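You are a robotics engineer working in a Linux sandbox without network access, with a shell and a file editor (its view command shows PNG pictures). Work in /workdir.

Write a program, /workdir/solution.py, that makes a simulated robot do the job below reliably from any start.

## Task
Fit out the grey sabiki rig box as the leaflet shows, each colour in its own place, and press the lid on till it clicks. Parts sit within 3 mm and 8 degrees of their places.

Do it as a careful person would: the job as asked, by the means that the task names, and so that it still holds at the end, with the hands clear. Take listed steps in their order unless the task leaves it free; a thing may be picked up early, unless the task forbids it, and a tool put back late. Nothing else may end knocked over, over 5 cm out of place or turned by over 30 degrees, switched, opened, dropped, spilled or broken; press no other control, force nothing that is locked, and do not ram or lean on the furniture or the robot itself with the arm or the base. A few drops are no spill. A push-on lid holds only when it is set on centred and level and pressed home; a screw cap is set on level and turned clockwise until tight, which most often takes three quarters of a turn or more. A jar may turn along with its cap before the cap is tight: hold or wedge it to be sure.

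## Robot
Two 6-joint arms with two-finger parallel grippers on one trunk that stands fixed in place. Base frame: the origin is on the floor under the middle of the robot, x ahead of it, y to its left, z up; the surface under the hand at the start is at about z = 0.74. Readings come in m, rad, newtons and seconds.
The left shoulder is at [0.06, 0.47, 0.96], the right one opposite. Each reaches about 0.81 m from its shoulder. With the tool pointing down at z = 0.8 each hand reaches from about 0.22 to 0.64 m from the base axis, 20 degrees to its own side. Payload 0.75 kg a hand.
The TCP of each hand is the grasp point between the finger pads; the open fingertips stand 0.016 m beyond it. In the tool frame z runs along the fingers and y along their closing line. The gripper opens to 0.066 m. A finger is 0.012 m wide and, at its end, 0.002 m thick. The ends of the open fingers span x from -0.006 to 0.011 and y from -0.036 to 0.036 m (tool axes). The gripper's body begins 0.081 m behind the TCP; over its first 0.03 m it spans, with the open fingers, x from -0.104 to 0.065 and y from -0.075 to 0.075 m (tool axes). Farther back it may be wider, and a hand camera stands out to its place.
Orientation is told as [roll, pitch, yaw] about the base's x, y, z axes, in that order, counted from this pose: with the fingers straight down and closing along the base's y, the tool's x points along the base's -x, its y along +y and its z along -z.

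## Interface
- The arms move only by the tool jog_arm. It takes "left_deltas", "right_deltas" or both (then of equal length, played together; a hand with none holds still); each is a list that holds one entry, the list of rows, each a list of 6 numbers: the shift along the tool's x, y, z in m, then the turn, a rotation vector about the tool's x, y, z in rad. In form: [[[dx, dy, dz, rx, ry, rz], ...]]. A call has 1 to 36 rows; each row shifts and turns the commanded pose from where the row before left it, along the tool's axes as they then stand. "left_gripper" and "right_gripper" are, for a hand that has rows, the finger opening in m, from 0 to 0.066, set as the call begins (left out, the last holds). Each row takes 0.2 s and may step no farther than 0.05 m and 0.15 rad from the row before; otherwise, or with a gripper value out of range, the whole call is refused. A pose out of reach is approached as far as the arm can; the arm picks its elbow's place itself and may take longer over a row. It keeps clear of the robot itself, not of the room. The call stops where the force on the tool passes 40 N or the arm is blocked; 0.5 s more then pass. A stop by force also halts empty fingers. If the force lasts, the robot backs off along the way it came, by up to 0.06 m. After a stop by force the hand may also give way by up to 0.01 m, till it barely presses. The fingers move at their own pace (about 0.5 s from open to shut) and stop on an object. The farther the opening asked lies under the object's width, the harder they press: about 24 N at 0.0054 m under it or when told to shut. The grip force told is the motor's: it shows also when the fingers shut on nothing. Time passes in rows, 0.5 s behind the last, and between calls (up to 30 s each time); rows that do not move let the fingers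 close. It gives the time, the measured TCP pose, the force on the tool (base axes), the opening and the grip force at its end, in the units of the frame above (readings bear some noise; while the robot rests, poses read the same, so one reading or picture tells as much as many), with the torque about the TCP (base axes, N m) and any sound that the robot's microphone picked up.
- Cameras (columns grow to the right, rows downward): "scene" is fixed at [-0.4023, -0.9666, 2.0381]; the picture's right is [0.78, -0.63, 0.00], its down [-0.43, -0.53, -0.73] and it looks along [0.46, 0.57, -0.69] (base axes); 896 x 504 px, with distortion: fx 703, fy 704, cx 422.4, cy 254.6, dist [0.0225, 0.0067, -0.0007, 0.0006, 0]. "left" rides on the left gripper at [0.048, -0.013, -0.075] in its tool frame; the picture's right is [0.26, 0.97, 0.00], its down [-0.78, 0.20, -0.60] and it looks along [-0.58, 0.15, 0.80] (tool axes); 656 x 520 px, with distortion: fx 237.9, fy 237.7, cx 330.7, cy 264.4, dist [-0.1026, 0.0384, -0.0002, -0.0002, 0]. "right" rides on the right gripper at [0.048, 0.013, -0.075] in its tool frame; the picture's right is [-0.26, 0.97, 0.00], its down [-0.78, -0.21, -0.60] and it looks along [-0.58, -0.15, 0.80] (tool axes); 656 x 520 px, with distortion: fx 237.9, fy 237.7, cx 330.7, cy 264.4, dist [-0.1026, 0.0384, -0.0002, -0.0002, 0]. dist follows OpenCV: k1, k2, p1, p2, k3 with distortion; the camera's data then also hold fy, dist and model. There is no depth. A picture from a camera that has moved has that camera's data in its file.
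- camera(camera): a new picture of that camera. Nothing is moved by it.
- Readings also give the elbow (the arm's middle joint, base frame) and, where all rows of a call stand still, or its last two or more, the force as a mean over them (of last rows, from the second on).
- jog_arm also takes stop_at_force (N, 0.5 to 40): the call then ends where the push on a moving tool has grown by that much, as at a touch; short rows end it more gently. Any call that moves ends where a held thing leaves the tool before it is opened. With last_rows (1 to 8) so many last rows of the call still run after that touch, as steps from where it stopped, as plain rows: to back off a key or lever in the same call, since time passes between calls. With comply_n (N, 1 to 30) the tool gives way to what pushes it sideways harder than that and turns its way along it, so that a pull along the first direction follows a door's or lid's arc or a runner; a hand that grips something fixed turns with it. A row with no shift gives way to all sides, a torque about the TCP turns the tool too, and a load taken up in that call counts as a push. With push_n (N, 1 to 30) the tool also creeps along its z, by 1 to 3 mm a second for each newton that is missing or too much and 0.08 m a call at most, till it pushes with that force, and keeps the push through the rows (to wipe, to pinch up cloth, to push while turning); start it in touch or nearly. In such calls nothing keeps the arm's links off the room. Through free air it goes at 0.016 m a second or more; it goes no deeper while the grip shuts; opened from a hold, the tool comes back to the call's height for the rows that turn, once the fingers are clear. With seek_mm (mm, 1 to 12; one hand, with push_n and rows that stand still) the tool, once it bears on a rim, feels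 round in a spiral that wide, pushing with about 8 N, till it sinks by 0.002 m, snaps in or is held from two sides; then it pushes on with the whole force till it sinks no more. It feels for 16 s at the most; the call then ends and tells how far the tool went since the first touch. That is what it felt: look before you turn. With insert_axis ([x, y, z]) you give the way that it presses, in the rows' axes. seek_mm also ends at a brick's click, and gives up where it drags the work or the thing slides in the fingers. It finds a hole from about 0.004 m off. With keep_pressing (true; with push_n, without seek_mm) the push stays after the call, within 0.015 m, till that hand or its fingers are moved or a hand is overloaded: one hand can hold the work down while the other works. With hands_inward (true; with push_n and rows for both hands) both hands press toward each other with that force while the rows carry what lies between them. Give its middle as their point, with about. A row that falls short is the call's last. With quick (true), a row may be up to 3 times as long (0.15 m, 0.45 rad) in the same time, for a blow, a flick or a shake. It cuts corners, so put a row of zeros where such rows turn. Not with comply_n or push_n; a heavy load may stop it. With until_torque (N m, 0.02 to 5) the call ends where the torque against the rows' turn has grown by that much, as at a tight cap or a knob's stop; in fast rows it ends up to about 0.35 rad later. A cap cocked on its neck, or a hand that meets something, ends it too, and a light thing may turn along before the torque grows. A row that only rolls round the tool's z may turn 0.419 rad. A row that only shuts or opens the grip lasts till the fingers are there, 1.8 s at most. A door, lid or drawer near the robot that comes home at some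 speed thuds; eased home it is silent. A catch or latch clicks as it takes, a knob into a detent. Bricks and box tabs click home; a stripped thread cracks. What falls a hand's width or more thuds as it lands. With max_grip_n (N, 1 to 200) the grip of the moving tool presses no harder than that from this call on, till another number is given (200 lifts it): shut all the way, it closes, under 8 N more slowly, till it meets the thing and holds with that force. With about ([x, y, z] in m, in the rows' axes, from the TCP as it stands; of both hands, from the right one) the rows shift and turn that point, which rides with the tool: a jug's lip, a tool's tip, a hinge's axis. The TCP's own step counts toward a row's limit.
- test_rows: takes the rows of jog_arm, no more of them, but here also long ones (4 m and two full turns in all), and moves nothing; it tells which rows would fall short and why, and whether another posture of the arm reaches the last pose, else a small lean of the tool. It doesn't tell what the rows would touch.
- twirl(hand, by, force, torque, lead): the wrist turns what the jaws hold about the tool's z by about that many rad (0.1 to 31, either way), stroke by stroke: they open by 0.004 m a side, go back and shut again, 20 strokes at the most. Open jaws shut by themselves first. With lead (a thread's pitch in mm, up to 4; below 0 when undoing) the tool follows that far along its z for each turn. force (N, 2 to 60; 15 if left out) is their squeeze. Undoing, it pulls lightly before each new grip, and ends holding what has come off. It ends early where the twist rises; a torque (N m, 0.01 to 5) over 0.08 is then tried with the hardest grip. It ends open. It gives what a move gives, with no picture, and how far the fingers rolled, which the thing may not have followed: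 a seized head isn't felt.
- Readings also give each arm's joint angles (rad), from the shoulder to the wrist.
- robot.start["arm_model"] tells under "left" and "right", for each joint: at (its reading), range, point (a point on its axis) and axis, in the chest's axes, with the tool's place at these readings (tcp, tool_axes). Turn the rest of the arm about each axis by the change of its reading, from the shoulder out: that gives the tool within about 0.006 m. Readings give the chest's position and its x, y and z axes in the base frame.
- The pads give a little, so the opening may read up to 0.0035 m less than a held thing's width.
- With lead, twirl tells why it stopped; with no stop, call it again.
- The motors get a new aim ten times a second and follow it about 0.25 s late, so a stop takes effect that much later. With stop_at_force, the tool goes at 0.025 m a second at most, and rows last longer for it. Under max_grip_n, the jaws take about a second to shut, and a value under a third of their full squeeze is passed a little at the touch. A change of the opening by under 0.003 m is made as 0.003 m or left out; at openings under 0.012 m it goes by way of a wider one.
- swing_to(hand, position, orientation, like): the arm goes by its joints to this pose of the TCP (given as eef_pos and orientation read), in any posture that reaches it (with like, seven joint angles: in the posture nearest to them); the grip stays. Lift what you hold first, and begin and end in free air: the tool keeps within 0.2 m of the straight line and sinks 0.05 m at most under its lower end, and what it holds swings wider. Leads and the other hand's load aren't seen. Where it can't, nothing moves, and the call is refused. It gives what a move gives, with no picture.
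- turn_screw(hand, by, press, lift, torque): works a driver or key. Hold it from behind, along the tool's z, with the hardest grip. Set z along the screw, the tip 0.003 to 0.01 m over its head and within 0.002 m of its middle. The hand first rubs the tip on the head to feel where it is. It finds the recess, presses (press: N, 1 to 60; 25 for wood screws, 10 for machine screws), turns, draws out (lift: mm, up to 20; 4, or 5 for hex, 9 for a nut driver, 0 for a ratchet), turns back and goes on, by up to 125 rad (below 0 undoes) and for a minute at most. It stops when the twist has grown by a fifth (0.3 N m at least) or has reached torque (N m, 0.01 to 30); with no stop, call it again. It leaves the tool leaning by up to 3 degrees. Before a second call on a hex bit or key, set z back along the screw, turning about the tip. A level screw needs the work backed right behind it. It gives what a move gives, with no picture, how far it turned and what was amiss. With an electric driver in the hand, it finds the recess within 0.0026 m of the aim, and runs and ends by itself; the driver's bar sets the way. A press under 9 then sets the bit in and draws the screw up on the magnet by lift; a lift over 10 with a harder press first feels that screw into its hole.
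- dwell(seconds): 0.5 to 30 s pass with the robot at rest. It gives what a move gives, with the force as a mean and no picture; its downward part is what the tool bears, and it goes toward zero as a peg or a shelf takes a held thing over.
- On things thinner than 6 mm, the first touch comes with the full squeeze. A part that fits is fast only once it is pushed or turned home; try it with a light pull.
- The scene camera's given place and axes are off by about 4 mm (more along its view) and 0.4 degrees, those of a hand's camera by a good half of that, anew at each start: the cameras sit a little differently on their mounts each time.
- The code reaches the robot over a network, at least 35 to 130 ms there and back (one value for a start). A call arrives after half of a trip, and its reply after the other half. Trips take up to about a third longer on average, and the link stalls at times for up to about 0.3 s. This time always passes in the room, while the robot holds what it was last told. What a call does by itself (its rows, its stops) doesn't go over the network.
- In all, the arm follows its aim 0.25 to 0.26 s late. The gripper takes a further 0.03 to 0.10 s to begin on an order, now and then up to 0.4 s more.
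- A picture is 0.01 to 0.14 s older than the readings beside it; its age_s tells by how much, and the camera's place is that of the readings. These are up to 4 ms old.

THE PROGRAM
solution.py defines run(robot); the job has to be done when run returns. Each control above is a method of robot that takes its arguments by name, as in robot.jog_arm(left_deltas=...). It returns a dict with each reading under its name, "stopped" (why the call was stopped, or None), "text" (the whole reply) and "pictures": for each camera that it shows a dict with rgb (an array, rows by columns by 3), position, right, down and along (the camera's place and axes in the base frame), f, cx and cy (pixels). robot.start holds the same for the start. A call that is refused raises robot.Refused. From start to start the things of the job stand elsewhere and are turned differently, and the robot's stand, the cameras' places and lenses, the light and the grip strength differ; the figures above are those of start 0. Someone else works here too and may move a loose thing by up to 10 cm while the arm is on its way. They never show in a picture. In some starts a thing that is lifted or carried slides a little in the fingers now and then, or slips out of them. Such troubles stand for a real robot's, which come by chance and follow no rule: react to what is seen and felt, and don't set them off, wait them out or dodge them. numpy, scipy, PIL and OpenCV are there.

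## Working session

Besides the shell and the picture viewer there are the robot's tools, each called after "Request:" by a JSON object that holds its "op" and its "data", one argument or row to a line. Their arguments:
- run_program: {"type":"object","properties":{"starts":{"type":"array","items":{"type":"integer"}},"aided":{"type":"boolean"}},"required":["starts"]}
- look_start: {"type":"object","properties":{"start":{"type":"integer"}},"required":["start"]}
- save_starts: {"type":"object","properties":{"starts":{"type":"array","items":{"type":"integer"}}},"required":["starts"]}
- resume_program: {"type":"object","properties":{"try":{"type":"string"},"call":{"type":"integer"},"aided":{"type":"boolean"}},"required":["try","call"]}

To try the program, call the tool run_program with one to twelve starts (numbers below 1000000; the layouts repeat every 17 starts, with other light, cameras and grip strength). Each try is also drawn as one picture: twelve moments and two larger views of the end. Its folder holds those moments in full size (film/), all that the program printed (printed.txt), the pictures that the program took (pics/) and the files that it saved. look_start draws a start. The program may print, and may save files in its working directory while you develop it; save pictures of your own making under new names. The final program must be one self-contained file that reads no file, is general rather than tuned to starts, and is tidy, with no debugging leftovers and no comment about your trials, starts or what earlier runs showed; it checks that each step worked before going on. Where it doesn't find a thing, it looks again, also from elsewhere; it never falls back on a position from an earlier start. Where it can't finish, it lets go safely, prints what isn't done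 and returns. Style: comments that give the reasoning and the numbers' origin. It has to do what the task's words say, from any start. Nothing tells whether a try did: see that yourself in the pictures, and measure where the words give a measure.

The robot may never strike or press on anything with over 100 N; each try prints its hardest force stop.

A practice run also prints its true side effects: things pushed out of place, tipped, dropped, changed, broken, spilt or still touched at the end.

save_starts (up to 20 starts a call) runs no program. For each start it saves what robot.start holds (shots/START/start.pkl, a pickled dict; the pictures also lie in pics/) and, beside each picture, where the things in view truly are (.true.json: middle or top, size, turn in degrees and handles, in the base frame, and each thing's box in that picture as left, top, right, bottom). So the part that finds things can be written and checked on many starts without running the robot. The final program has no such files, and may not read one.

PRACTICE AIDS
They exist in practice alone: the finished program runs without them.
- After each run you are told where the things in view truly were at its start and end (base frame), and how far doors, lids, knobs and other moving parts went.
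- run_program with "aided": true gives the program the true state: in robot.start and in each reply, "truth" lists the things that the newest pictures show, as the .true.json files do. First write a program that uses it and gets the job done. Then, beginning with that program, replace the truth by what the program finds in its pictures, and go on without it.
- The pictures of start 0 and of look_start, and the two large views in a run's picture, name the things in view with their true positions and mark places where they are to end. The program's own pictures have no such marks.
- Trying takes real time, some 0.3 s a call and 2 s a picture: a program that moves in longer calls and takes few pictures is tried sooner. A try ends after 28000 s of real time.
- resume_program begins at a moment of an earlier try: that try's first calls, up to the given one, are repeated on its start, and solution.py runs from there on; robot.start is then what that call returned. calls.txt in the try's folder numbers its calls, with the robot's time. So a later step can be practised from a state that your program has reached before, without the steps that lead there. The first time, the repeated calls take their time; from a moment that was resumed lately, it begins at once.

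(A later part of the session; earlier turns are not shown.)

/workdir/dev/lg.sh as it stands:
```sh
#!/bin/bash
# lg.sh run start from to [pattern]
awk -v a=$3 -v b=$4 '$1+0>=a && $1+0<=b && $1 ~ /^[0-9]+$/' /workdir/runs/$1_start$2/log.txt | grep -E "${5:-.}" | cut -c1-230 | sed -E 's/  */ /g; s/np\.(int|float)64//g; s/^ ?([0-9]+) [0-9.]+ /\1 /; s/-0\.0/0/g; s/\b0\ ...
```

View /workdir/start0/pics/000_scene.png

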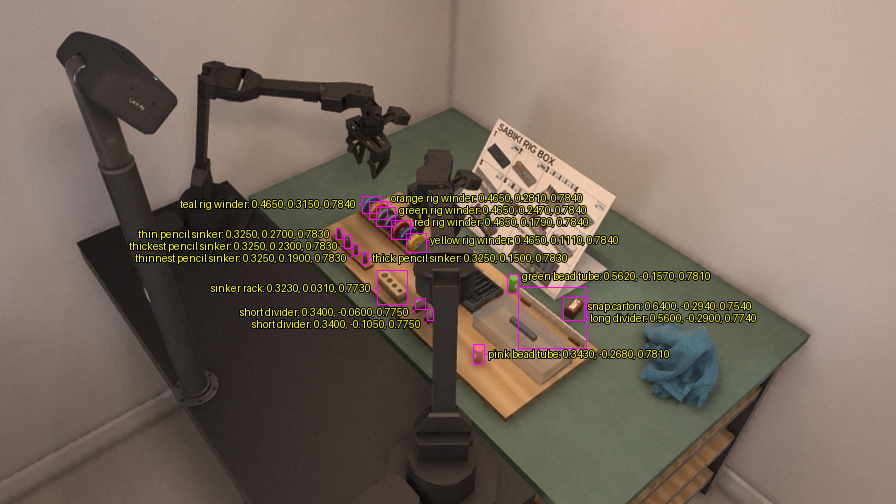

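```bash
cd /workdir && head -150 runs/011_start5/log.txt | cut -c1-220 | sed -E 's/  */ /g'
```

```text
 1 3.4 first swing_to ['stopped', 'text', 't', 'left_eef_pos', 'left_orientation', 'left_force', 'left_moment', 'left_finger_gap', 'left_finger_force', 'left_joint angles', 'left_elbow', 'right_eef_pos', 'right_orie
left_eef_pos: [0.3762, 0.3165, 1.0217]
left_orientation: [0.005, 0.012, -0.002]
left_force: [1.0, -0.2, 1.2]
left_moment: [-0.01, 0.02, -0.02]
left_finger_gap: 0.066
left_finger_force: 0.1
left_joint angles: [0.452, -0.009, 0.0, 1.71, 0.002, 1.454, 0.449]
left_elbow: [0.1108, 0.4449, 1.2609]
right_eef_pos: [0.2991, -0.3286, 0.9948]
right_orientation: [-0.009, 0.021, 0.0]
right_force: [2.5, 1.0, 0.5]
right_moment: [-0.04, 0.04, -0.01]
right_finger_gap: 0.066
right_finger_force: 0.0
right_joint angles: [0.531, -0.225, 0.0, 2.035, 0.003, 1.354, 0.529]
right_elbow: [0.0521, -0.475, 1.2658]
chest position: [0.0001, -0.0, 0.9599]
chest axes: [[1.0, 0.0, 0.0], [0.0, 1.0, 0.0], [0.0, 0.0, 1.0]]
 3 16.4 first jog_arm ['stopped', 'text', 't', 'left_eef_pos', 'left_orientation', 'left_force', 'left_mean force', 'left_moment', 'left_finger_gap', 'left_finger_force', 'left_joint angles', 'left_elbow', 'right_eef
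left_eef_pos: [0.2995, 0.3308, 0.9953]
left_orientation: [0.011, 0.017, 0.002]
left_force: [1.9, -0.9, 0.3]
left_mean force: [1.34, -0.73, 0.22]
left_moment: [0.02, 0.03, -0.01]
left_finger_gap: 0.066
left_finger_force: 0.1
left_joint angles: [0.525, -0.23, 0.0, 2.04, 0.002, 1.353, 0.527]
left_elbow: [0.051, 0.4751, 1.2657]
right_eef_pos: [0.299, -0.3307, 0.9941]
right_orientation: [-0.011, 0.018, 0.0]
right_force: [0.3, 0.2, -0.7]
right_mean force: [0.67, 0.25, -0.72]
right_moment: [0.07, -0.08, 0.04]
right_finger_gap: 0.0197
right_finger_force: 0.1
right_joint angles: [0.529, -0.23, 0.0, 2.042, 0.0, 1.351, 0.527]
right_elbow: [0.0507, -0.475, 1.2659]
right joints allow a turn about the tool's z of: [2.443, -3.491]
chest position: [0.0001, -0.0, 0.9599]
chest axes: [[1.0, 0.0, 0.0], [0.0, 1.0, 0.0], [0.0, 0.0, 1.0]]
 3 16.4 fingers r 20.0 -> 19.7 N 0.1 {}
 4 16.4 first camera ['stopped', 'text', 'taken', 'truth', 'pictures'] taken
 5 18.2 fingers r 66.0 -> 66.0 N 0.0 {}
 6 18.2 mount right [ 43.53 13.24 -75.27]
 7 19.8 fingers l 20.0 -> 20.2 N 0.1 {}
 9 21.4 fingers l 66.0 -> 65.6 N 0.0 {}
 10 21.4 mount left [ 45.74 -12.15 -76.48]
 11 25.2 land l at [-54. 211.2 220.4] off (0.3 -1.0 0.4 | -0.2 -0.0 0.4) lag [-2 6 1 -1 2 3] sag [ 0 5 10 0 -2 -2] F [0.1, -0.5, 1.3] gap 65.6
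 11 25.2 travel l [-54. 212. 220.] z [ 0. 0. -1.] q [0.6 0.31 1.43 0.01 1.39 0.6 ]
 12 25.2 look l score 0.51 news (0.2 -3.8 -4.4 | 0.3 -0.9 -0.6) off (0.5 -4.7 -4.0 | 0.1 -0.9 -0.1)
 13 29.0 land l at [ 20.8 263.7 133.9] off (1.6 1.6 0.4 | 0.2 0.2 -0.3) lag [ -1 9 -7 4 10 -10] sag [ 0 5 8 1 -2 3] F [0.7, -1.1, 2.3] gap 65.6
 13 29.0 travel l [ 19. 262. 133.] z [ 0.09 0. -1. ] q [ 0.43 0.47 1.47 -0.02 1.14 0.44]
 14 29.0 look l score 0.43 news (0.2 -0.6 -0.3 | -0.1 0.2 -0.1) off (1.8 1.0 0.0 | 0.1 0.4 -0.4)
 14 29.0 winders True [('pur', 253), ('blu', 185), ('tea', 355), ('gre', 287), ('yel', 151), ('ora', 321), ('red', 219)]
 15 35.0 land l at [-180.3 319.9 242.8] off (-0.5 -1.1 1.1 | -0.2 -0.1 0.0) lag [-2 5 -4 -1 7 -3] sag [-2 8 3 1 3 -3] F [0.4, -0.4, 0.5] gap 65.6
 15 35.0 travel l [-180. 321. 242.] z [ 0.02 0.01 -1. ] q [ 0.53 -0.25 2.04 0. 1.35 0.53]
 16 38.2 land r at [ -91.1 -262.2 221.5] off (0.4 1.1 1.5 | 0.1 -0.1 -0.1) lag [-1 5 -2 5 5 -2] sag [ 0 5 10 0 -2 -2] F [0.8, 0.0, 1.0] gap 66.0
 16 38.2 travel r [ -91. -263. 220.] z [ 0. 0. -1.] q [ 0.58 0.14 1.66 -0. 1.34 0.58]
 17 38.2 look r score 0.71 news (1.4 -4.2 -1.4 | -1.8 -0.9 1.0) off (1.8 -3.1 0.2 | -1.6 -1.0 1.0)
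 18 41.8 land r at [ 5.4 -264.2 224.2] off (0.7 -0.9 0.0 | -0.2 0.1 -0.2) lag [ 1 7 -3 2 8 -2] sag [1 5 7 1 0 0] F [0.0, -0.4, 2.1] gap 66.0
 18 41.8 travel r [ 5. -263. 224.] z [ 0.17 0. -0.98] q [ 0.49 0.32 1.41 -0.06 1.27 0.53]
 19 41.8 look r score 0.75 news (0.5 0.3 -0.7 | 0.0 0.1 0.1) off (1.2 -0.6 -0.6 | -0.1 0.2 -0.1)
 20 46.0 land r at [ 15.9 -231.9 197.2] off (-1.0 1.3 0.7 | 0.1 0.1 0.3) lag [ 0 3 -1 9 5 -9] sag [ 0 6 4 -1 3 1] F [0.0, 0.8, 1.0] gap 66.0
 20 46.0 travel r [ 17. -233. 197.] z [ 0.64 0. -0.77] q [ 0.67 0.22 1.8 -0.68 0.67 1.15]
 21 46.0 look r score 0.74 news (1.8 -0.9 0.9 | 0.1 -0.3 -0.8) off (0.8 0.4 1.6 | 0.2 -0.3 -0.5)
 22 50.6 land r at [ 19.3 -43.5 197.9] off (-0.2 -0.2 -7.3 | -0.3 0.4 -0.0) lag [-2 12 5 8 0 -4] sag [ 1 4 5 3 2 -3] F [1.4, 1.5, 0.7] gap 66.0
 22 50.6 travel r [ 19. -43. 205.] z [ 0.57 0. -0.82] q [ 0.92 0.74 0.9 -0.49 1.17 1.05]
 23 50.6 look r score 0.81 news (0.9 0.6 1.5 | -0.0 -0.2 -0.0) off (0.8 0.3 -5.7 | -0.3 0.2 -0.0)
 24 54.4 land r at [-122.3 -12.6 228.4] off (-2.0 0.7 4.1 | 0.4 -0.2 -0.1) lag [ 2 38 4 1 1 0] sag [ 1 9 9 4 -2 -2] F [3.7, 7.2, 1.6] gap 66.0
 24 54.4 travel r [-120. -13. 224.] z [ 0.17 0. -0.98] q [ 1.04 0.68 0.79 -0.12 1.57 1.05]
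 25 54.4 look r score 0.72 news (-0.1 0.9 0.6 | 0.1 0.1 0.2) off (-2.1 1.5 4.7 | 0.5 -0.1 0.1)
 25 54.4 pick sinker rack ('left', np.int64(0), np.float64(29.8)) cost 0.03
 26 59.8 land r at [-178.2 -341.3 244.7] off (0.1 -0.4 2.5 | -0.0 -0.3 0.1) lag [ 6 -1 0 -2 6 3] sag [ 3 4 9 5 -2 1] F [-0.5, 0.3, 1.9] gap 66.0
 26 59.8 travel r [-178. -341. 242.] z [ 0.02 -0.02 -1. ] q [ 0.53 -0.25 2.03 -0. 1.35 0.53]
 27 65.2 land l at [-140.8 70.7 72.7] off (-0.8 -0.5 -1.1 | 0.1 -0.0 -0.2) lag [ 0 9 -4 -3 7 2] sag [ 0 6 2 2 3 -1] F [0.4, -0.4, 1.6] gap 43.7
 27 65.2 travel l [-140. 71. 74.] z [ 0. 0. -1.] q [ 0.94 0.59 1.48 0.02 1.07 -0.63]
 28 65.2 look l score 0.64 news (0.2 -0.2 1.1 | -0.6 -0.3 0.2) off (-0.6 -0.6 0.0 | -0.4 -0.3 0.0)
 28 65.2 see sinker rack True 0.85/388 0.86/415 moved (-0.3 -0.3 -0.6 | 0.3 0.9 0.1) at [-140.3 74.7 14.4]
 29 68.6 land l at [-140.2 71.6 49.3] off (-0.2 0.8 -0.9 | 0.0 0.2 0.1) lag [ 2 8 -2 0 6 1] sag [ 1 7 2 1 3 -1] F [0.6, -1.2, 0.6] gap 43.7
 30 68.6 look l score 0.61 news (0.1 0.4 -0.1 | 0.1 0.0 0.0) off (-0.1 1.2 -1.0 | 0.1 0.2 0.1)
 30 68.6 see sinker rack True 0.76/355 0.76/354 moved (-0.2 -0.2 0.0 | -0.4 0.6 -0.1) at [-140.5 74.5 14.4]
 31 72.4 move l at [-139.5 71.4 36.4] off (0.4 0.7 0.5 | -0.2 -0.3 0.1) lag [ 2 2 6 -3 -3 4] sag [ 0 8 4 3 3 -2] F [0.0, -0.7, 0.8] gap 43.7
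 32 73.6 fingers l 0.0 -> 29.6 N 22.5 {'max_grip_n': 200}
 33 73.6 look l score 0.61 news (0.1 -0.4 0.6 | -0.0 -0.1 -0.0) off (-0.2 1.2 -0.4 | -0.1 -0.2 0.1)
 33 73.6 see sinker rack True 0.75/327 moved (-0.0 0.2 0.2 | 0.1 -0.0 0.1) at [-140.5 74.7 14.6]
 34 76.0 move l at [-138.6 71.3 55.9] off (1.5 -0.5 2.4 | -0.3 -0.5 -0.1) lag [ 0 35 13 -3 -7 -3] sag [ 0 8 4 3 3 -2] F [0.5, -2.0, -2.5] gap 29.6
 34 76.0 berth (array([-31.5, 58. , 19. ]), np.True_)
 35 79.6 STOPPED stopped in row 13 (left hand): the held thing left the tool; the commanded pose is now the measured one
 35 79.6 land l at [-40.5 58.4 106.8] off (-10.5 3.8 31.4 | 0.3 -0.1 -0.2) lag [ 0 27 4 3 3 -2] sag [ 0 8 4 3 3 -2] F [2.9, -2.1, 0.5] gap 0.0
 35 79.6 PRINT sinker rack: it slipped out of the fingers
 35 79.6 pick sinker rack ('left', np.int64(0), np.float64(29.8)) cost 0.13
 36 82.1 move l at [-41. 59.5 147.8] off (-0.5 1.0 -2.2 | 0.3 0.3 0.0) lag [-1 49 13 3 1 -2] sag [ 0 8 4 3 3 -2] F [0.7, 0.1, -1.7] gap 0.0
 38 86.2 land l at [-79.8 61.1 74.1] off (-0.4 -1.1 0.3 | -0.2 -0.3 -0.1) lag [ 0 5 1 -2 -1 2] sag [ 0 8 4 3 3 -2] F [1.2, 0.2, 1.3] gap 39.9
 38 86.2 travel l [-79. 62. 74.] z [ 0. 0. -1.] q [ 0.86 0.73 1.22 0.02 1.2 -0.83]
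 39 86.2 look l score 0.66 news (-0.1 1.5 -0.4 | 0.2 0.2 0.1) off (-0.5 0.4 -0.0 | -0.1 -0.1 -0.0)
 39 86.2 see sinker rack True 0.80/341 0.80/341 moved (-0.4 0.2 -0.1 | 0.5 0.4 0.3) at [-79.4 66.2 14.9]
 40 89.4 land l at [-79.8 62.2 50.3] off (-0.1 -0.1 -0.4 | 0.2 0.1 0.0) lag [ 2 10 -5 -3 7 -3] sag [ 1 7 6 2 -1 -1] F [0.9, -0.8, 0.6] gap 39.9
 41 89.4 look l score 0.67 news (0.1 0.1 0.1 | 0.0 0.0 0.1) off (-0.1 0.0 -0.3 | 0.2 0.1 0.1)
 41 89.4 see sinker rack True 0.75/356 0.75/356 moved (-0.2 -0.1 0.0 | -0.1 0.8 -0.1) at [-79.5 66.1 15. ]
 42 93.3 move l at [-79.3 61.9 36.7] off (0.2 -0.3 0.3 | 0.1 0.1 -0.2) lag [ 4 12 -10 -2 12 0] sag [1 9 3 1 2 0] F [-0.2, -0.9, 0.8] gap 39.9
 43 94.5 fingers l 0.0 -> 29.6 N 22.3 {'max_grip_n': 200}
 44 94.5 look l score 0.67 news (-0.0 0.6 -0.4 | 0.1 0.1 0.0) off (0.1 0.4 -1.0 | 0.0 0.1 -0.1)
 44 94.5 see sinker rack True 0.70/328 moved (-0.0 0.2 0.4 | 0.3 0.1 0.0) at [-79.5 66.3 15.4]
 45 96.9 move l at [-79.6 63.8 54. ] off (-0.2 1.2 0.5 | 0.1 0.1 0.1) lag [ 0 43 12 1 1 0] sag [1 9 3 1 2 0] F [-0.1, -0.5, -2.7] gap 29.4
 45 96.9 berth (array([-31.5, 58. , 19. ]), np.True_)
 46 101.0 land l at [-28.5 55.6 73.4] off (1.5 1.7 -1.2 | 0.1 -0.2 0.1) lag [ 1 8 3 0 -1 -4] sag [1 9 3 1 2 0] F [0.2, -0.7, 1.2] gap 29.4
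 46 101.0 travel l [-30. 54. 75.] z [ 0. -0. -1.] q [ 0.8 0.89 0.91 0.02 1.34 -0.77]
 47 101.0 look l score 0.68 news (0.3 -0.2 -0.1 | 0.0 0.0 -0.1) off (1.8 1.5 -1.3 | 0.1 -0.2 -0.0)
 47 101.0 load True 0.77/327 0.77/327 0.77/327 0.77/327 0.77/327 0.77/327 0.77/327 from seat (0.1 -0.0 -0.2 | -0.1 -0.2 -0.2) at [-28.1 58.9 53.4]
 48 104.6 land l at [-29.8 54. 61.3] off (0.2 0.3 -0.2 | -0.1 0.1 0.2) lag [-4 8 1 -3 2 0] sag [ 0 9 6 -1 -1 -1] F [1.5, -0.2, 1.2] gap 29.4
 49 104.6 look l score 0.66 news (-0.3 -0.1 0.2 | 0.0 0.1 -0.0) off (-0.2 0.2 0.0 | -0.0 0.1 0.2)
 49 104.6 load True 0.76/327 0.76/327 0.76/327 0.76/327 0.76/327 0.76/327 0.76/327 from seat (0.1 -0.0 -0.1 | 0.3 -0.2 -0.2) at [-30.3 57.5 41.5]
 49 104.6 lined up True part off (1.2 -0.5 22.5 | -0.0 0.6 0.1)
 50 110.0 move l at [-31.6 53.5 53.1] off (-1.6 -0.2 -2.0 | 0.3 -0.0 -0.1) lag [ 1 10 3 -1 1 -1] sag [-1 8 6 0 -1 -1] F [0.8, -1.0, 0.4] gap 29.4
 50 110.0 passes (1.5 -0.6 16.0 | 0.0 0.0 0.0) True part off (-0.0 -0.7 14.0 | 0.3 -0.0 -0.1)
 51 111.5 move l at [-32.6 54.2 49.9] off (-1.8 -0.2 -2.6 | 0.1 0.3 -0.2) lag [ 3 10 4 -1 1 -1] sag [-1 8 6 0 -1 -1] F [-0.7, 0.6, -0.1] gap 29.4
 51 111.5 passes (0.8 0.0 13.5 | 0.0 0.0 0.0) True part off (-1.1 -0.1 10.9 | 0.1 0.3 -0.2)
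 52 112.9 move l at [-29.9 54.8 47.1] off (0.9 0.4 -0.4 | 0.1 -0.2 0.2) lag [1 9 0 0 1 0] sag [-1 8 6 0 -1 -1] F [0.2, -0.7, 0.6] gap 29.4
 52 112.9 passes (0.8 0.0 8.5 | 0.0 0.0 0.0) True part off (1.7 0.4 8.1 | 0.1 -0.2 0.2)
 53 114.1 move l at [-32.5 54.1 48.1] off (1.6 -0.3 1.9 | -0.3 -0.1 0.4) lag [-6 47 -5 -1 4 0] sag [-1 8 6 0 -1 -1] F [5.8, -5.2, -2.3] gap 29.4
 53 114.1 passes (-2.5 0.0 7.2 | 0.0 0.0 0.0) True part off (-0.9 -0.4 9.1 | -0.3 -0.1 0.4)
 54 115.3 move l at [-33.4 55.2 43. ] off (0.6 0.8 1.5 | -0.0 -0.3 -0.1) lag [-4 2 6 0 -1 1] sag [-1 8 6 0 -1 -1] F [2.4, -1.5, 1.3] gap 29.4
 54 115.3 passes (-2.5 0.0 2.5 | 0.0 0.0 0.0) True part off (-1.8 0.8 4.0 | -0.0 -0.3 -0.1)
 55 116.5 fingers l 43.8 -> 43.3 N 0.0 {}
 56 118.6 move l at [-34. 55. 69.] off (0.0 -0.8 4.2 | -0.4 -0.2 0.0) lag [-1 38 16 2 -5 -1] sag [-1 8 6 0 -1 -1] F [0.4, -0.5, -1.4] gap 43.3
 57 118.6 look l score 0.60 news (0.6 -0.1 -0.5 | 0.1 0.0 0.0) off (0.6 -0.9 3.8 | -0.3 -0.2 0.0)
 57 118.6 see sinker rack True 0.83/370 0.83/358 moved (-0.3 -0.1 0.7 | 0.6 0.6 0.4) at [-31.8 57.9 19.7]
 57 118.6 == FIT sinker rack True (-0.3 -0.1 0.7 | 0.6 0.6 0.4)
 57 118.6 pick 16 mm sinker ('left', np.int64(670), np.float64(16.0)) cost 0.05
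 58 124.6 land l at [-153.5 266.8 87.4] off (-0.1 -1.5 1.7 | -0.2 0.0 0.1) lag [ 4 5 -3 1 7 3] sag [-1 8 6 0 -1 -1] F [0.0, -0.4, 1.9] gap 30.4
 58 124.6 travel l [-153. 268. 86.] z [ 0.09 -0.09 -0.99] q [ 0.6 0.1 2.24 0.07 0.68 -0.22]
 59 124.6 look l score 0.71 news (1.5 0.1 1.5 | -0.1 -0.1 -0.1) off (1.4 -1.4 3.1 | -0.4 -0.1 -0.0)
 59 124.6 see 16 mm sinker True 0.72/89 0.72/90 moved (-0.1 0.0 -0.1 | -0.2 0.3 -0.1) at [-155.1 270. 24.4]
 60 127.2 land l at [-152.3 269.2 63.9] off (1.0 0.7 1.3 | -0.1 -0.4 0.2) lag [ 1 1 1 -5 1 6] sag [ 1 6 4 2 2 -1] F [0.9, -0.4, 0.8] gap 30.4
 61 127.2 look l score 0.64 news (-0.4 -0.2 -0.1 | -0.0 -0.0 -0.0) off (0.7 0.5 1.1 | -0.2 -0.4 0.2)
 61 127.2 see 16 mm sinker True 0.63/103 0.63/104 moved (0.2 0.1 -0.2 | 0.3 -0.4 -0.0) at [-155. 270.1 24.2]
 62 131.1 move l at [-153.7 268.9 43.6] off (-0.4 0.4 -0.5 | -0.0 0.2 0.1) lag [-4 4 1 1 3 2] sag [ 0 3 7 0 -1 2] F [1.5, -0.1, 1.7] gap 30.4
 63 132.3 fingers l 0.0 -> 15.0 N 22.3 {'max_grip_n': 200}
 64 132.3 look l score 0.65 news (0.1 -0.4 -0.1 | -0.0 -0.1 -0.1) off (-0.7 0.2 -0.9 | -0.0 0.1 0.1)
 64 132.3 see 16 mm sinker True 0.61/73 moved (-0.0 -0.2 -0.2 | -0.2 -0.3 -0.2) at [-155. 269.9 24. ]
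 65 134.4 move l at [-154.2 268.9 61.4] off (-0.1 0.2 0.2 | 0.2 -0.0 0.1) lag [ 1 24 12 -2 -2 7] sag [ 0 3 7 0 -1 2] F [-0.3, -0.1, -3.1] gap 15.0
 65 134.4 berth (array([-31.4, 26.2, 32.3]), np.True_)
 66 140.5 land l at [-30.7 27.7 85.5] off (-0.7 2.7 -5.0 | 0.4 0.3 -0.1) lag [-5 4 15 4 -6 -6] sag [ 0 3 7 0 -1 2] F [-1.0, 1.4, -0.1] gap 15.0
 66 140.5 travel l [-30. 25. 90.] z [ 0.08 -0.08 -0.99] q [0.83 0.88 0.91 0.01 1.26 0.06]
 67 140.5 look l score 0.57 news (-1.0 -0.1 -0.8 | 0.1 0.1 -0.1) off (-1.7 2.6 -5.9 | 0.4 0.4 -0.2)
 67 140.5 load True 0.49/105 0.46/107 0.46/105 0.33/100 0.46/105 0.47/108 0.44/82 from seat (-0.5 0.1 0.1 | -0.6 -1.0 0.1) at [-32.8 28.7 65.5]
 67 140.5 see sinker rack True 0.73/300 moved (-0.2 0.2 -0.4 | -0.4 -0.2 -0.1) at [-31.9 58. 19.3]
 68 143.2 land l at [-31. 24.8 77. ] off (-0.5 -0.6 -0.4 | -0.1 0.2 -0.1) lag [1 6 6 0 0 0] sag [-1 3 16 0 -6 -1] F [0.2, -0.9, 0.3] gap 15.0
 69 143.2 look l score 0.57 news (0.0 -0.3 0.1 | 0.0 -0.0 -0.1) off (-0.5 -0.9 -0.3 | -0.1 0.2 -0.1)
```

```bash
cd /workdir && grep -E "FIT|PRINT|SOUND|STOPPED" runs/011_start5/log.txt | cut -c1-200; grep -E "FIT|PRINT|SOUND|STOPPED" runs/011_start13/log.txt | cut -c1-200; for s in 6 7 14 16; do grep -E "FIT|PRINT|SOUND|STOPPED" runs/009_start$s/log.txt | cut -c1-200; done
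```

```text
  35   79.6 STOPPED stopped in row 13 (left hand): the held thing left the tool; the commanded pose is now the measured one
  35   79.6 PRINT sinker rack: it slipped out of the fingers
  57  118.6 == FIT sinker rack True (-0.3 -0.1 0.7 | 0.6 0.6 0.4)
  76  157.3 == FIT 16 mm sinker True (-0.2 -0.7 0.1 | 0.0 0.8 -0.0)
 134  256.1 == FIT 14 mm sinker True (0.5 0.2 0.0 | 0.1 -0.4 0.1)
 163  307.8 == FIT 12 mm sinker True (1.4 0.0 0.8 | -0.3 -0.5 -0.0)
 184  347.9 PRINT 10 mm sinker: the fingers have no room around it
 184  347.9 PRINT 10 mm sinker: the fingers have no room around it
 184  347.9 PRINT 10 mm sinker: the fingers have no room around it
 184  347.9 PRINT 10 mm sinker: the fingers have no room around it
 184  347.9 PRINT 10 mm sinker: the fingers have no room around it
 184  347.9 == FIT 10 mm sinker False (2.8 -0.4 -0.8 | 2.6 0.1 -0.3)
 283  544.7 == FIT long divider True (-0.2 0.0 -0.5 | -0.4 -0.4 -0.2)
 303  588.2 == FIT short divider True (-0.3 -1.1 -0.0 | -4.6 -0.1 -0.2)
 353  674.8 == FIT short divider True (0.5 -1.1 -0.1 | 2.1 -0.8 -0.1)
 374  714.1 == FIT snap carton True (-0.3 -0.2 1.4 | -0.2 0.8 0.1)
 545 1010.1 PRINT pink bead tube: it does not go in
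  48  100.7 == FIT sinker rack True (-0.1 -0.2 0.5 | 0.6 0.6 0.3)
  69  141.0 == FIT 16 mm sinker True (-0.8 -0.4 0.7 | 0.2 -0.4 0.0)
  92  182.1 == FIT 14 mm sinker True (0.5 0.2 0.6 | 0.1 -0.2 -0.0)
 109  215.6 == FIT 12 mm sinker True (1.3 0.8 0.7 | -0.4 -0.3 -0.1)
 134  261.7 PRINT 10 mm sinker: it slipped out of the fingers
 134  261.7 PRINT 10 mm sinker: no truth
 134  261.7 PRINT 10 mm sinker: no truth
 134  261.7 PRINT 10 mm sinker: no truth
 134  261.7 PRINT 10 mm sinker: no truth
 134  261.7 == FIT 10 mm sinker False None
 157  309.2 == FIT long divider True (-1.1 0.1 0.6 | 0.9 3.9 0.1)
 159  323.6 SOUND heard: thud
 182  357.3 == FIT short divider True (-0.3 -1.4 0.1 | 2.2 -0.7 0.0)
 212  410.0 == FIT short divider True (0.5 -0.1 -0.4 | -0.8 -0.1 -0.4)
 274  515.8 PRINT snap carton: it does not go in
  78  199.8 == FIT green winder True (2.2 0.0 0.5 | 1.5 -0.2 0.8)
 158  321.9 == FIT red winder True (0.1 -0.3 2.0 | -0.7 -0.3 -0.1)
 129  280.0 == FIT purple winder True (-1.1 0.5 2.1 | 1.1 0.1 -0.2)
  58  125.8 == FIT lid True (0.5 0.3 1.5 | -0.2 -0.5 0.1)
```

```bash
cd /workdir && dev/lg.sh 011 5 375 410 | cut -c1-190; echo ......; dev/lg.sh 011 13 213 274 'passes|lined|PRINT|load|pick|berth' | cut -c1-190
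```

```text
375 land r at [-86.4 -55.1 91.6] off (0.3 -1.0 0.4 | -0.1 0.2 -0.4) lag [2 1 0 -11 12 10] sag [6 2 6 -9 5 8] F [-0.9, 0, 1.6] gap 36.4
375 travel r [-87. -54. 91.] z [0.07 0.11 -0.99] q [0.89 0.68 1.27 0.04 1.07 07]
376 look r score 0.57 news (-0.4 0 -0.9 | -0.1 0.1 0) off (-0.1 -1.0 -0.5 | -0.1 0.3 -0.4)
376 see pink bead tube True 0.61/116 0.59/124 moved (0.7 -0.3 -0.1 | -0.4 -0.1 0.1) at [-87.3 -56.3 22.9]
377 land r at [-84.6 -54.3 68.1] off (1.5 -0.1 -0.1 | -0.1 -0.2 0) lag [2 4 -4 -9 12 16] sag [5 2 6 -8 8 11] F [-0.1, -0.4, 0.9] gap 36.4
378 look r score 0.57 news (0.1 0.1 0 | 0 0.1 0) off (1.6 0 0 | -0.1 -0.2 -0.1)
378 see pink bead tube True 0.49/136 0.57/131 moved (-1.8 -0.9 3.3 | 1.6 -1.3 -4.4) at [-89. -57.2 26.3]
378 pick pink bead tube ('right', (862), (22.2)) cost -0.46
379 land r at [-89. -56.5 93.4] off (-0.7 -0.5 -1.3 | -0.2 0 0.3) lag [3 4 0 -10 11 6] sag [4 4 3 -10 9 12] F [0.4, 0.7, 1.1] gap 36.4
379 travel r [-88. -56. 95.] z [0.11 0.12 -0.99] q [0.9 0.64 1.32 0.01 1.02 0.02]
380 look r score 0.59 news (0 0.3 -0.2 | 0 0 0) off (-0.7 -0.2 -1.5 | -0.2 0 0.3)
380 see pink bead tube True 0.58/122 0.60/123 moved (0.5 0.1 -0.2 | -0.2 0.3 -0.1) at [-88.5 -57.1 26. ]
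381 land r at [-87. -55.2 72.7] off (0.6 0.6 1.2 | 0.1 -0.1 -0.2) lag [7 3 -4 -16 11 12] sag [5 5 4 -12 8 11] F [1.0, 0.6, 1.9] gap 36.4
382 look r score 0.58 news (-0.4 0.2 -0.7 | -0.1 0.1 0) off (0.2 0.8 0.5 | 0.1 0 -0.2)
382 see pink bead tube True 0.56/132 0.57/132 moved (-0.5 -0.1 0.2 | 0 -0.5 0.1) at [-89. -57.2 26.2]
383 move r at [-86.6 -55.9 56.8] off (1.8 -0.1 1.1 | 0.1 0 0) lag [0 6 -10 -6 15 6] sag [5 5 3 -12 8 13] F [1.0, 0.1, 2.6] gap 36.4
384 fingers r 0 -> 20.7 N 13.1 {'max_grip_n': 15}
385 look r score 0.54 news (0.4 -0.5 -0.5 | -0.1 0.1 -0.1) off (2.0 0.5 0.2 | 0.2 -0.2 0)
385 see pink bead tube True 0.49/104 moved (0.9 -0.1 0.1 | 0.2 -0.1 0.3) at [-88.1 -57.3 26.3]
386 move r at [-86. -54.6 75.3] off (0.3 0.7 1.4 | 0.1 -0.1 0) lag [6 39 7 -12 5 13] sag [5 5 3 -12 8 13] F [-0.3, 0.1, -1.9] gap 20.7
386 berth (array([-31.5, -49. , 27.5]), np.True_)
387 land r at [-28.7 -45.9 86.1] off (0.3 0.5 1.1 | 0.4 -0.1 0.1) lag [7 0 2 -12 4 6] sag [5 5 3 -12 8 13] F [0.2, 0.9, 1.2] gap 20.7
387 travel r [-29. -46. 85.] z [0.09 0.09 -0.99] q [0.83 0.85 0.96 0.02 1.19 0.06]
388 look r score 0.59 news (-0.3 0.2 -0.3 | 0 0 0.1) off (0 0.7 0.8 | 0.4 -0.1 0.2)
388 load True 0.68/104 0.69/104 0.68/105 0.50/109 0.68/103 0.69/103 0.69/104 from seat (0.1 0.5 -0.2 | -0.4 0.3 0.1) at [-31.9 -47.7 56.4]
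389 land r at [-27.7 -47.1 70.7] off (1.1 -0.4 0.9 | -0.1 -0.1 0.3) lag [2 3 -5 -9 10 2] sag [5 2 6 -10 3 10] F [0.3, -0.2, 5.9] gap 20.7
390 look r score 0.58 news (0.4 -0.4 0.1 | 0 0 0) off (1.5 -0.8 0.9 | -0.1 -0.1 0.3)
390 load True 0.68/104 0.69/104 0.69/106 0.54/84 0.69/104 0.60/109 0.60/109 from seat (0.1 0.5 -0.1 | -0.4 0.4 0.1) at [-29.9 -49.9 41.4]
391 land r at [-29.1 -47.1 67.2] off (-0.3 -0.4 -2.7 | -0.2 0.5 -0.3) lag [0 11 -12 -10 18 7] sag [4 2 4 -11 5 7] F [-1.4, -1.5, 0.5] gap 20.7
392 look r score 0.58 news (0.1 -0.1 0.3 | 0 0 0.1) off (-0.2 -0.5 -2.4 | -0.2 0.5 -0.3)
392 load True 0.66/103 0.65/104 0.67/106 0.54/81 0.65/104 0.67/106 0.64/99 from seat (0 0.5 0 | -0.4 0.2 0.1) at [-31.8 -49.5 38. ]
393 land r at [-27.9 -47.7 70.9] off (0.9 -1.0 0.9 | 0.2 -0.4 0.1) lag [-1 0 4 -8 2 9] sag [3 7 -1 -9 10 8] F [0.6, 0.3, 0.9] gap 20.7
394 look r score 0.59 news (-0.1 0.5 0.4 | 0.1 0 0) off (0.9 -0.5 1.3 | 0.2 -0.5 0.2)
394 load True 0.68/104 0.68/104 0.69/104 0.54/84 0.68/104 0.61/109 0.69/104 from seat (0 0.5 -0.1 | -0.4 0.5 0.1) at [-30.5 -49.5 41.8]
395 land r at [-31.1 -45.4 70.4] off (-2.2 1.4 0.4 | 0.1 0.1 -0.2) lag [4 0 4 -12 5 11] sag [2 3 6 -10 3 7] F [-3.1, -3.1, 4.4] gap 20.7
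396 look r score 0.62 news (-0.3 0.2 0.3 | 0 0 0.1) off (-2.6 1.6 0.7 | 0.2 0.1 -0.2)
396 load True 0.67/104 0.67/104 0.67/101 0.54/85 0.67/103 0.67/101 0.62/97 from seat (0 0.5 -0.2 | -0.2 0.2 0) at [-34.1 -47.4 41.3]
396 lined up True part off (-2.6 1.6 13.8 | 0.2 -0.3 -0.2)
397 move r at [-30.2 -46.9 60.5] off (-1.6 -0.1 -2.3 | -0.2 0.3 0.4) lag [5 3 5 -10 5 7] sag [2 0 9 -9 2 11] F [-1.0, -0.5, 1.2] gap 20.7
397 passes (0 0 6.0 | 0 0 0) True part off (-1.7 -0.2 3.7 | -0.2 0.3 0.4)
398 move r at [-29.1 -46.2 60.1] off (-0.4 0.5 3.8 | -0.2 -0.2 -0.1) lag [7 -5 -1 -11 13 15] sag [2 0 9 -9 2 11] F [-4.2, -5.0, 6.8] gap 20.7
399 move r at [-28.8 -45.2 60.2] off (-0.1 1.5 6.4 | 0.3 -0.1 0.1) lag [5 -8 -2 -10 13 12] sag [2 0 9 -9 2 11] F [-2.2, -2.8, 9.8] gap 20.7
399 passes (0 0 -0.5 | 0 0 0) False part off (0 1.7 3.4 | 0.3 -0.1 0.1)
400 move r at [-29.1 -46.8 70.1] off (-0.5 -0.1 0.3 | -0.3 0.1 0.4) lag [5 42 9 -7 8 3] sag [2 0 9 -9 2 11] F [0.4, 1.5, -1.7] gap 20.7
401 land r at [-28.9 -46.5 68.8] off (-0.2 0.2 -1.1 | -0.1 0 0.1) lag [5 3 1 -14 6 7] sag [2 0 9 -9 2 11] F [0.8, 0.7, 0.9] gap 20.7
402 look r score 0.57 news (0.2 0.2 0 | 0.1 0 0) off (0 0.5 -1.0 | 0 0 0.2)
402 load True 0.66/105 0.68/104 0.67/107 0.56/83 0.66/107 0.63/110 0.63/111 from seat (0.7 0.4 -0.6 | 0.1 1.4 -0.1) at [-31.9 -49.1 39.8]
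402 lined up True part off (-0.4 -0.1 12.3 | -1.1 0.7 0.2)
403 move r at [-29.3 -47.5 60.7] off (-0.7 -0.8 -1.8 | -0.4 0.4 -0.4) lag [5 7 -3 -13 14 13] sag [3 2 8 -9 2 10] F [-0.3, -0.8, 1.9] gap 20.7
403 passes (0 0 6.0 | 0 0 0) True part off (-0.9 -1.0 4.2 | -0.4 0.4 -0.4)
404 move r at [-28. -46.1 60.2] off (0.6 0.6 4.1 | 0 0 0) lag [3 -1 -8 -9 16 12] sag [3 2 8 -9 2 10] F [-2.4, -0.6, 10.9] gap 20.7
405 move r at [-27. -44.9 59.9] off (1.6 1.8 6.3 | 0.4 -0.4 0) lag [3 -4 -7 -9 11 10] sag [3 2 8 -9 2 10] F [-1.1, -0.5, 12.1] gap 20.7
405 passes (0 0 -0.5 | 0 0 0) False part off (1.8 2.0 3.3 | 0.4 -0.4 0)
406 move r at [-28.8 -46.9 72.1] off (-0.2 -0.2 2.5 | -0.3 -0.2 0.2) lag [4 37 12 -15 5 11] sag [3 2 8 -9 2 10] F [0.6, 1.0, -2.2] gap 20.7
407 land r at [-29.9 -46.3 69.2] off (-1.3 0.4 -0.3 | -0.1 0.2 0) lag [7 3 1 -12 8 12] sag [3 2 8 -9 2 10] F [0.3, -0.7, 0.1] gap 20.7
408 look r score 0.58 news (0.2 0.1 -0.1 | 0.1 0 0) off (-1.1 0.5 -0.5 | 0 0.2 -0.1)
408 load True 0.65/107 0.66/107 0.65/110 0.54/88 0.63/107 0.64/103 0.64/103 from seat (0.9 0.4 -0.8 | 0.2 2.5 -0.1) at [-32.9 -48.7 40.2]
409 land r at [-29.5 -47.1 70. ] off (-0.8 -0.1 0.5 | -0.2 -0.2 0.1) lag [8 0 5 -14 6 16] sag [3 3 7 -8 3 10] F [-0.6, 0.4, 0.8] gap 20.7
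410 look r score 0.58 news (0.6 -0.1 -0.1 | 0 0 0) off (-0.2 -0.2 0.5 | -0.2 -0.2 0.1)
410 load True 0.66/107 0.65/108 0.66/107 0.52/79 0.66/107 0.63/112 0.64/113 from seat (0.9 0.4 -0.7 | 0.2 2.5 -0.1) at [-31.5 -49.3 40.9]
410 lined up True part off (0 -0.3 13.4 | -0.1 -0.2 0.1)
......
220 berth (array([-31.5, -90.5, 28. ]), np.True_)
222 load True 0.61/101 0.62/102 0.62/102 0.62/102 0.62/102 0.62/102 0.62/102 from seat (-0.2 -0.1 0.3 | 0.1 0.2 0.1) at [-32.7 -90.5 66.6]
224 load True 0.65/102 0.65/102 0.65/102 0.66/102 0.65/102 0.66/102 0.65/102 from seat (-0.2 -0.1 0.3 | 0.1 0.2 0.1) at [-31.1 -89.2 51.6]
224 lined up True part off (0.4 1.3 23.6 | -0.1 0 -0.1)
225 passes (0.8 1.0 16.0 | 0 0 0) True part off (0.5 1.8 15.2 | -0.1 0 -0.1)
226 passes (0.4 0 13.5 | 0 0 0) True part off (-0.9 0.4 10.2 | -0.1 0.1 -0.1)
227 passes (0.4 0 8.5 | 0 0 0) True part off (-0.1 1.2 7.1 | 0.1 -0.1 0.3)
228 passes (-0.8 0 7.2 | 0 0 0) True part off (-0.6 0.7 5.4 | 0 -0.1 0)
229 passes (-0.8 0 2.5 | 0 0 0) True part off (-0.9 1.0 1.7 | 0 0.1 0)
230 passes (-0.2 0 -0.5 | 0 0 0) True part off (-0.6 1.3 -0.8 | 0.2 -0.1 0.2)
233 pick snap carton ('right', (94), (28.4)) cost 0.05
241 berth (array([-31.5, -90.5, 28. ]), np.True_)
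243 load True 0.36/109 0.34/109 0.41/128 0.35/107 0.62/99 0.64/101 0.66/102 SLIPPED from seat (-6.4 -0.3 6.5 | 0.5 -7.1 -0.1) at [-30.1 -82.5 63.4]
243 berth (array([-31.5, -90.5, 28. ]), np.True_)
245 load True 0.65/101 0.65/101 0.65/101 0.65/102 0.65/101 0.65/101 0.65/101 from seat (-0.3 -0.1 0.6 | 0 0.2 0) at [-30. -90.4 68.9]
247 load True 0.64/101 0.65/102 0.64/101 0.65/102 0.65/102 0.64/101 0.64/102 from seat (-0.2 0 0.5 | 0.2 0.3 0.2) at [-30.9 -89.2 51.3]
247 lined up True part off (0.6 1.3 23.3 | -0.1 -0.3 -0.3)
248 passes (0.8 1.0 16.0 | 0 0 0) True part off (0.5 1.9 16.2 | 0.3 -0.3 0)
249 passes (0.4 0 13.5 | 0 0 0) True part off (-0.9 -0.9 10.7 | -0.1 0.2 0)
250 passes (0.4 0 8.5 | 0 0 0) True part off (0 -0.1 7.6 | 0.1 -0.1 0)
251 passes (-0.8 0 7.2 | 0 0 0) True part off (-1.6 -0.1 6.2 | 0 0.1 -0.1)
252 passes (-0.8 0 2.5 | 0 0 0) True part off (-0.6 0.2 0.9 | 0.1 -0.2 0.1)
253 passes (-0.2 0 -0.5 | 0 0 0) True part off (0.2 0.9 -0.2 | 0.1 -0.2 -0.2)
256 pick snap carton ('right', (94), (28.4)) cost 0.05
264 berth (array([-31.5, -90.5, 28. ]), np.True_)
266 load True 0.37/110 0.38/110 0.43/108 0.43/106 0.47/99 0.52/98 0.47/87 SLIPPED from seat (-5.6 0.7 4.7 | -0.9 -9.3 -0.4) at [-31.9 -82.8 67. ]
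266 berth (array([-31.5, -90.5, 28. ]), np.True_)
268 load True 0.39/98 0.40/97 0.49/114 0.49/114 0.50/112 0.51/113 0.50/101 SLIPPED from seat (-0.1 1.2 0.2 | -1.9 0.2 0.6) at [-32.2 -89.6 68.8]
270 load True 0.38/111 0.38/111 0.39/110 0.39/111 0.39/112 0.39/112 0.40/108 from seat (-0.2 -0.1 -0.4 | 0.1 -0.5 -0.4) at [-27.9 -87.8 59.9]
272 load True 0.46/119 0.49/118 0.49/119 0.49/121 0.54/133 0.54/135 0.53/118 SLIPPED from seat (5.3 0.5 -3.4 | -0.5 9.9 -0.2) at [-33. -93.1 57.7]
272 lined up False part off (-1.5 -2.6 29.7 | -10.3 0.3 -0.4)
272 berth (array([-31.5, -90.5, 28. ]), np.True_)
274 load True 0.34/127 0.36/108 0.40/146 0.34/152 0.45/123 0.51/156 0.53/141 SLIPPED from seat (5.2 1.1 2.5 | -0.6 11.3 -0.4) at [-32.2 -94.8 59.8]
274 PRINT snap carton: it does not go in
```

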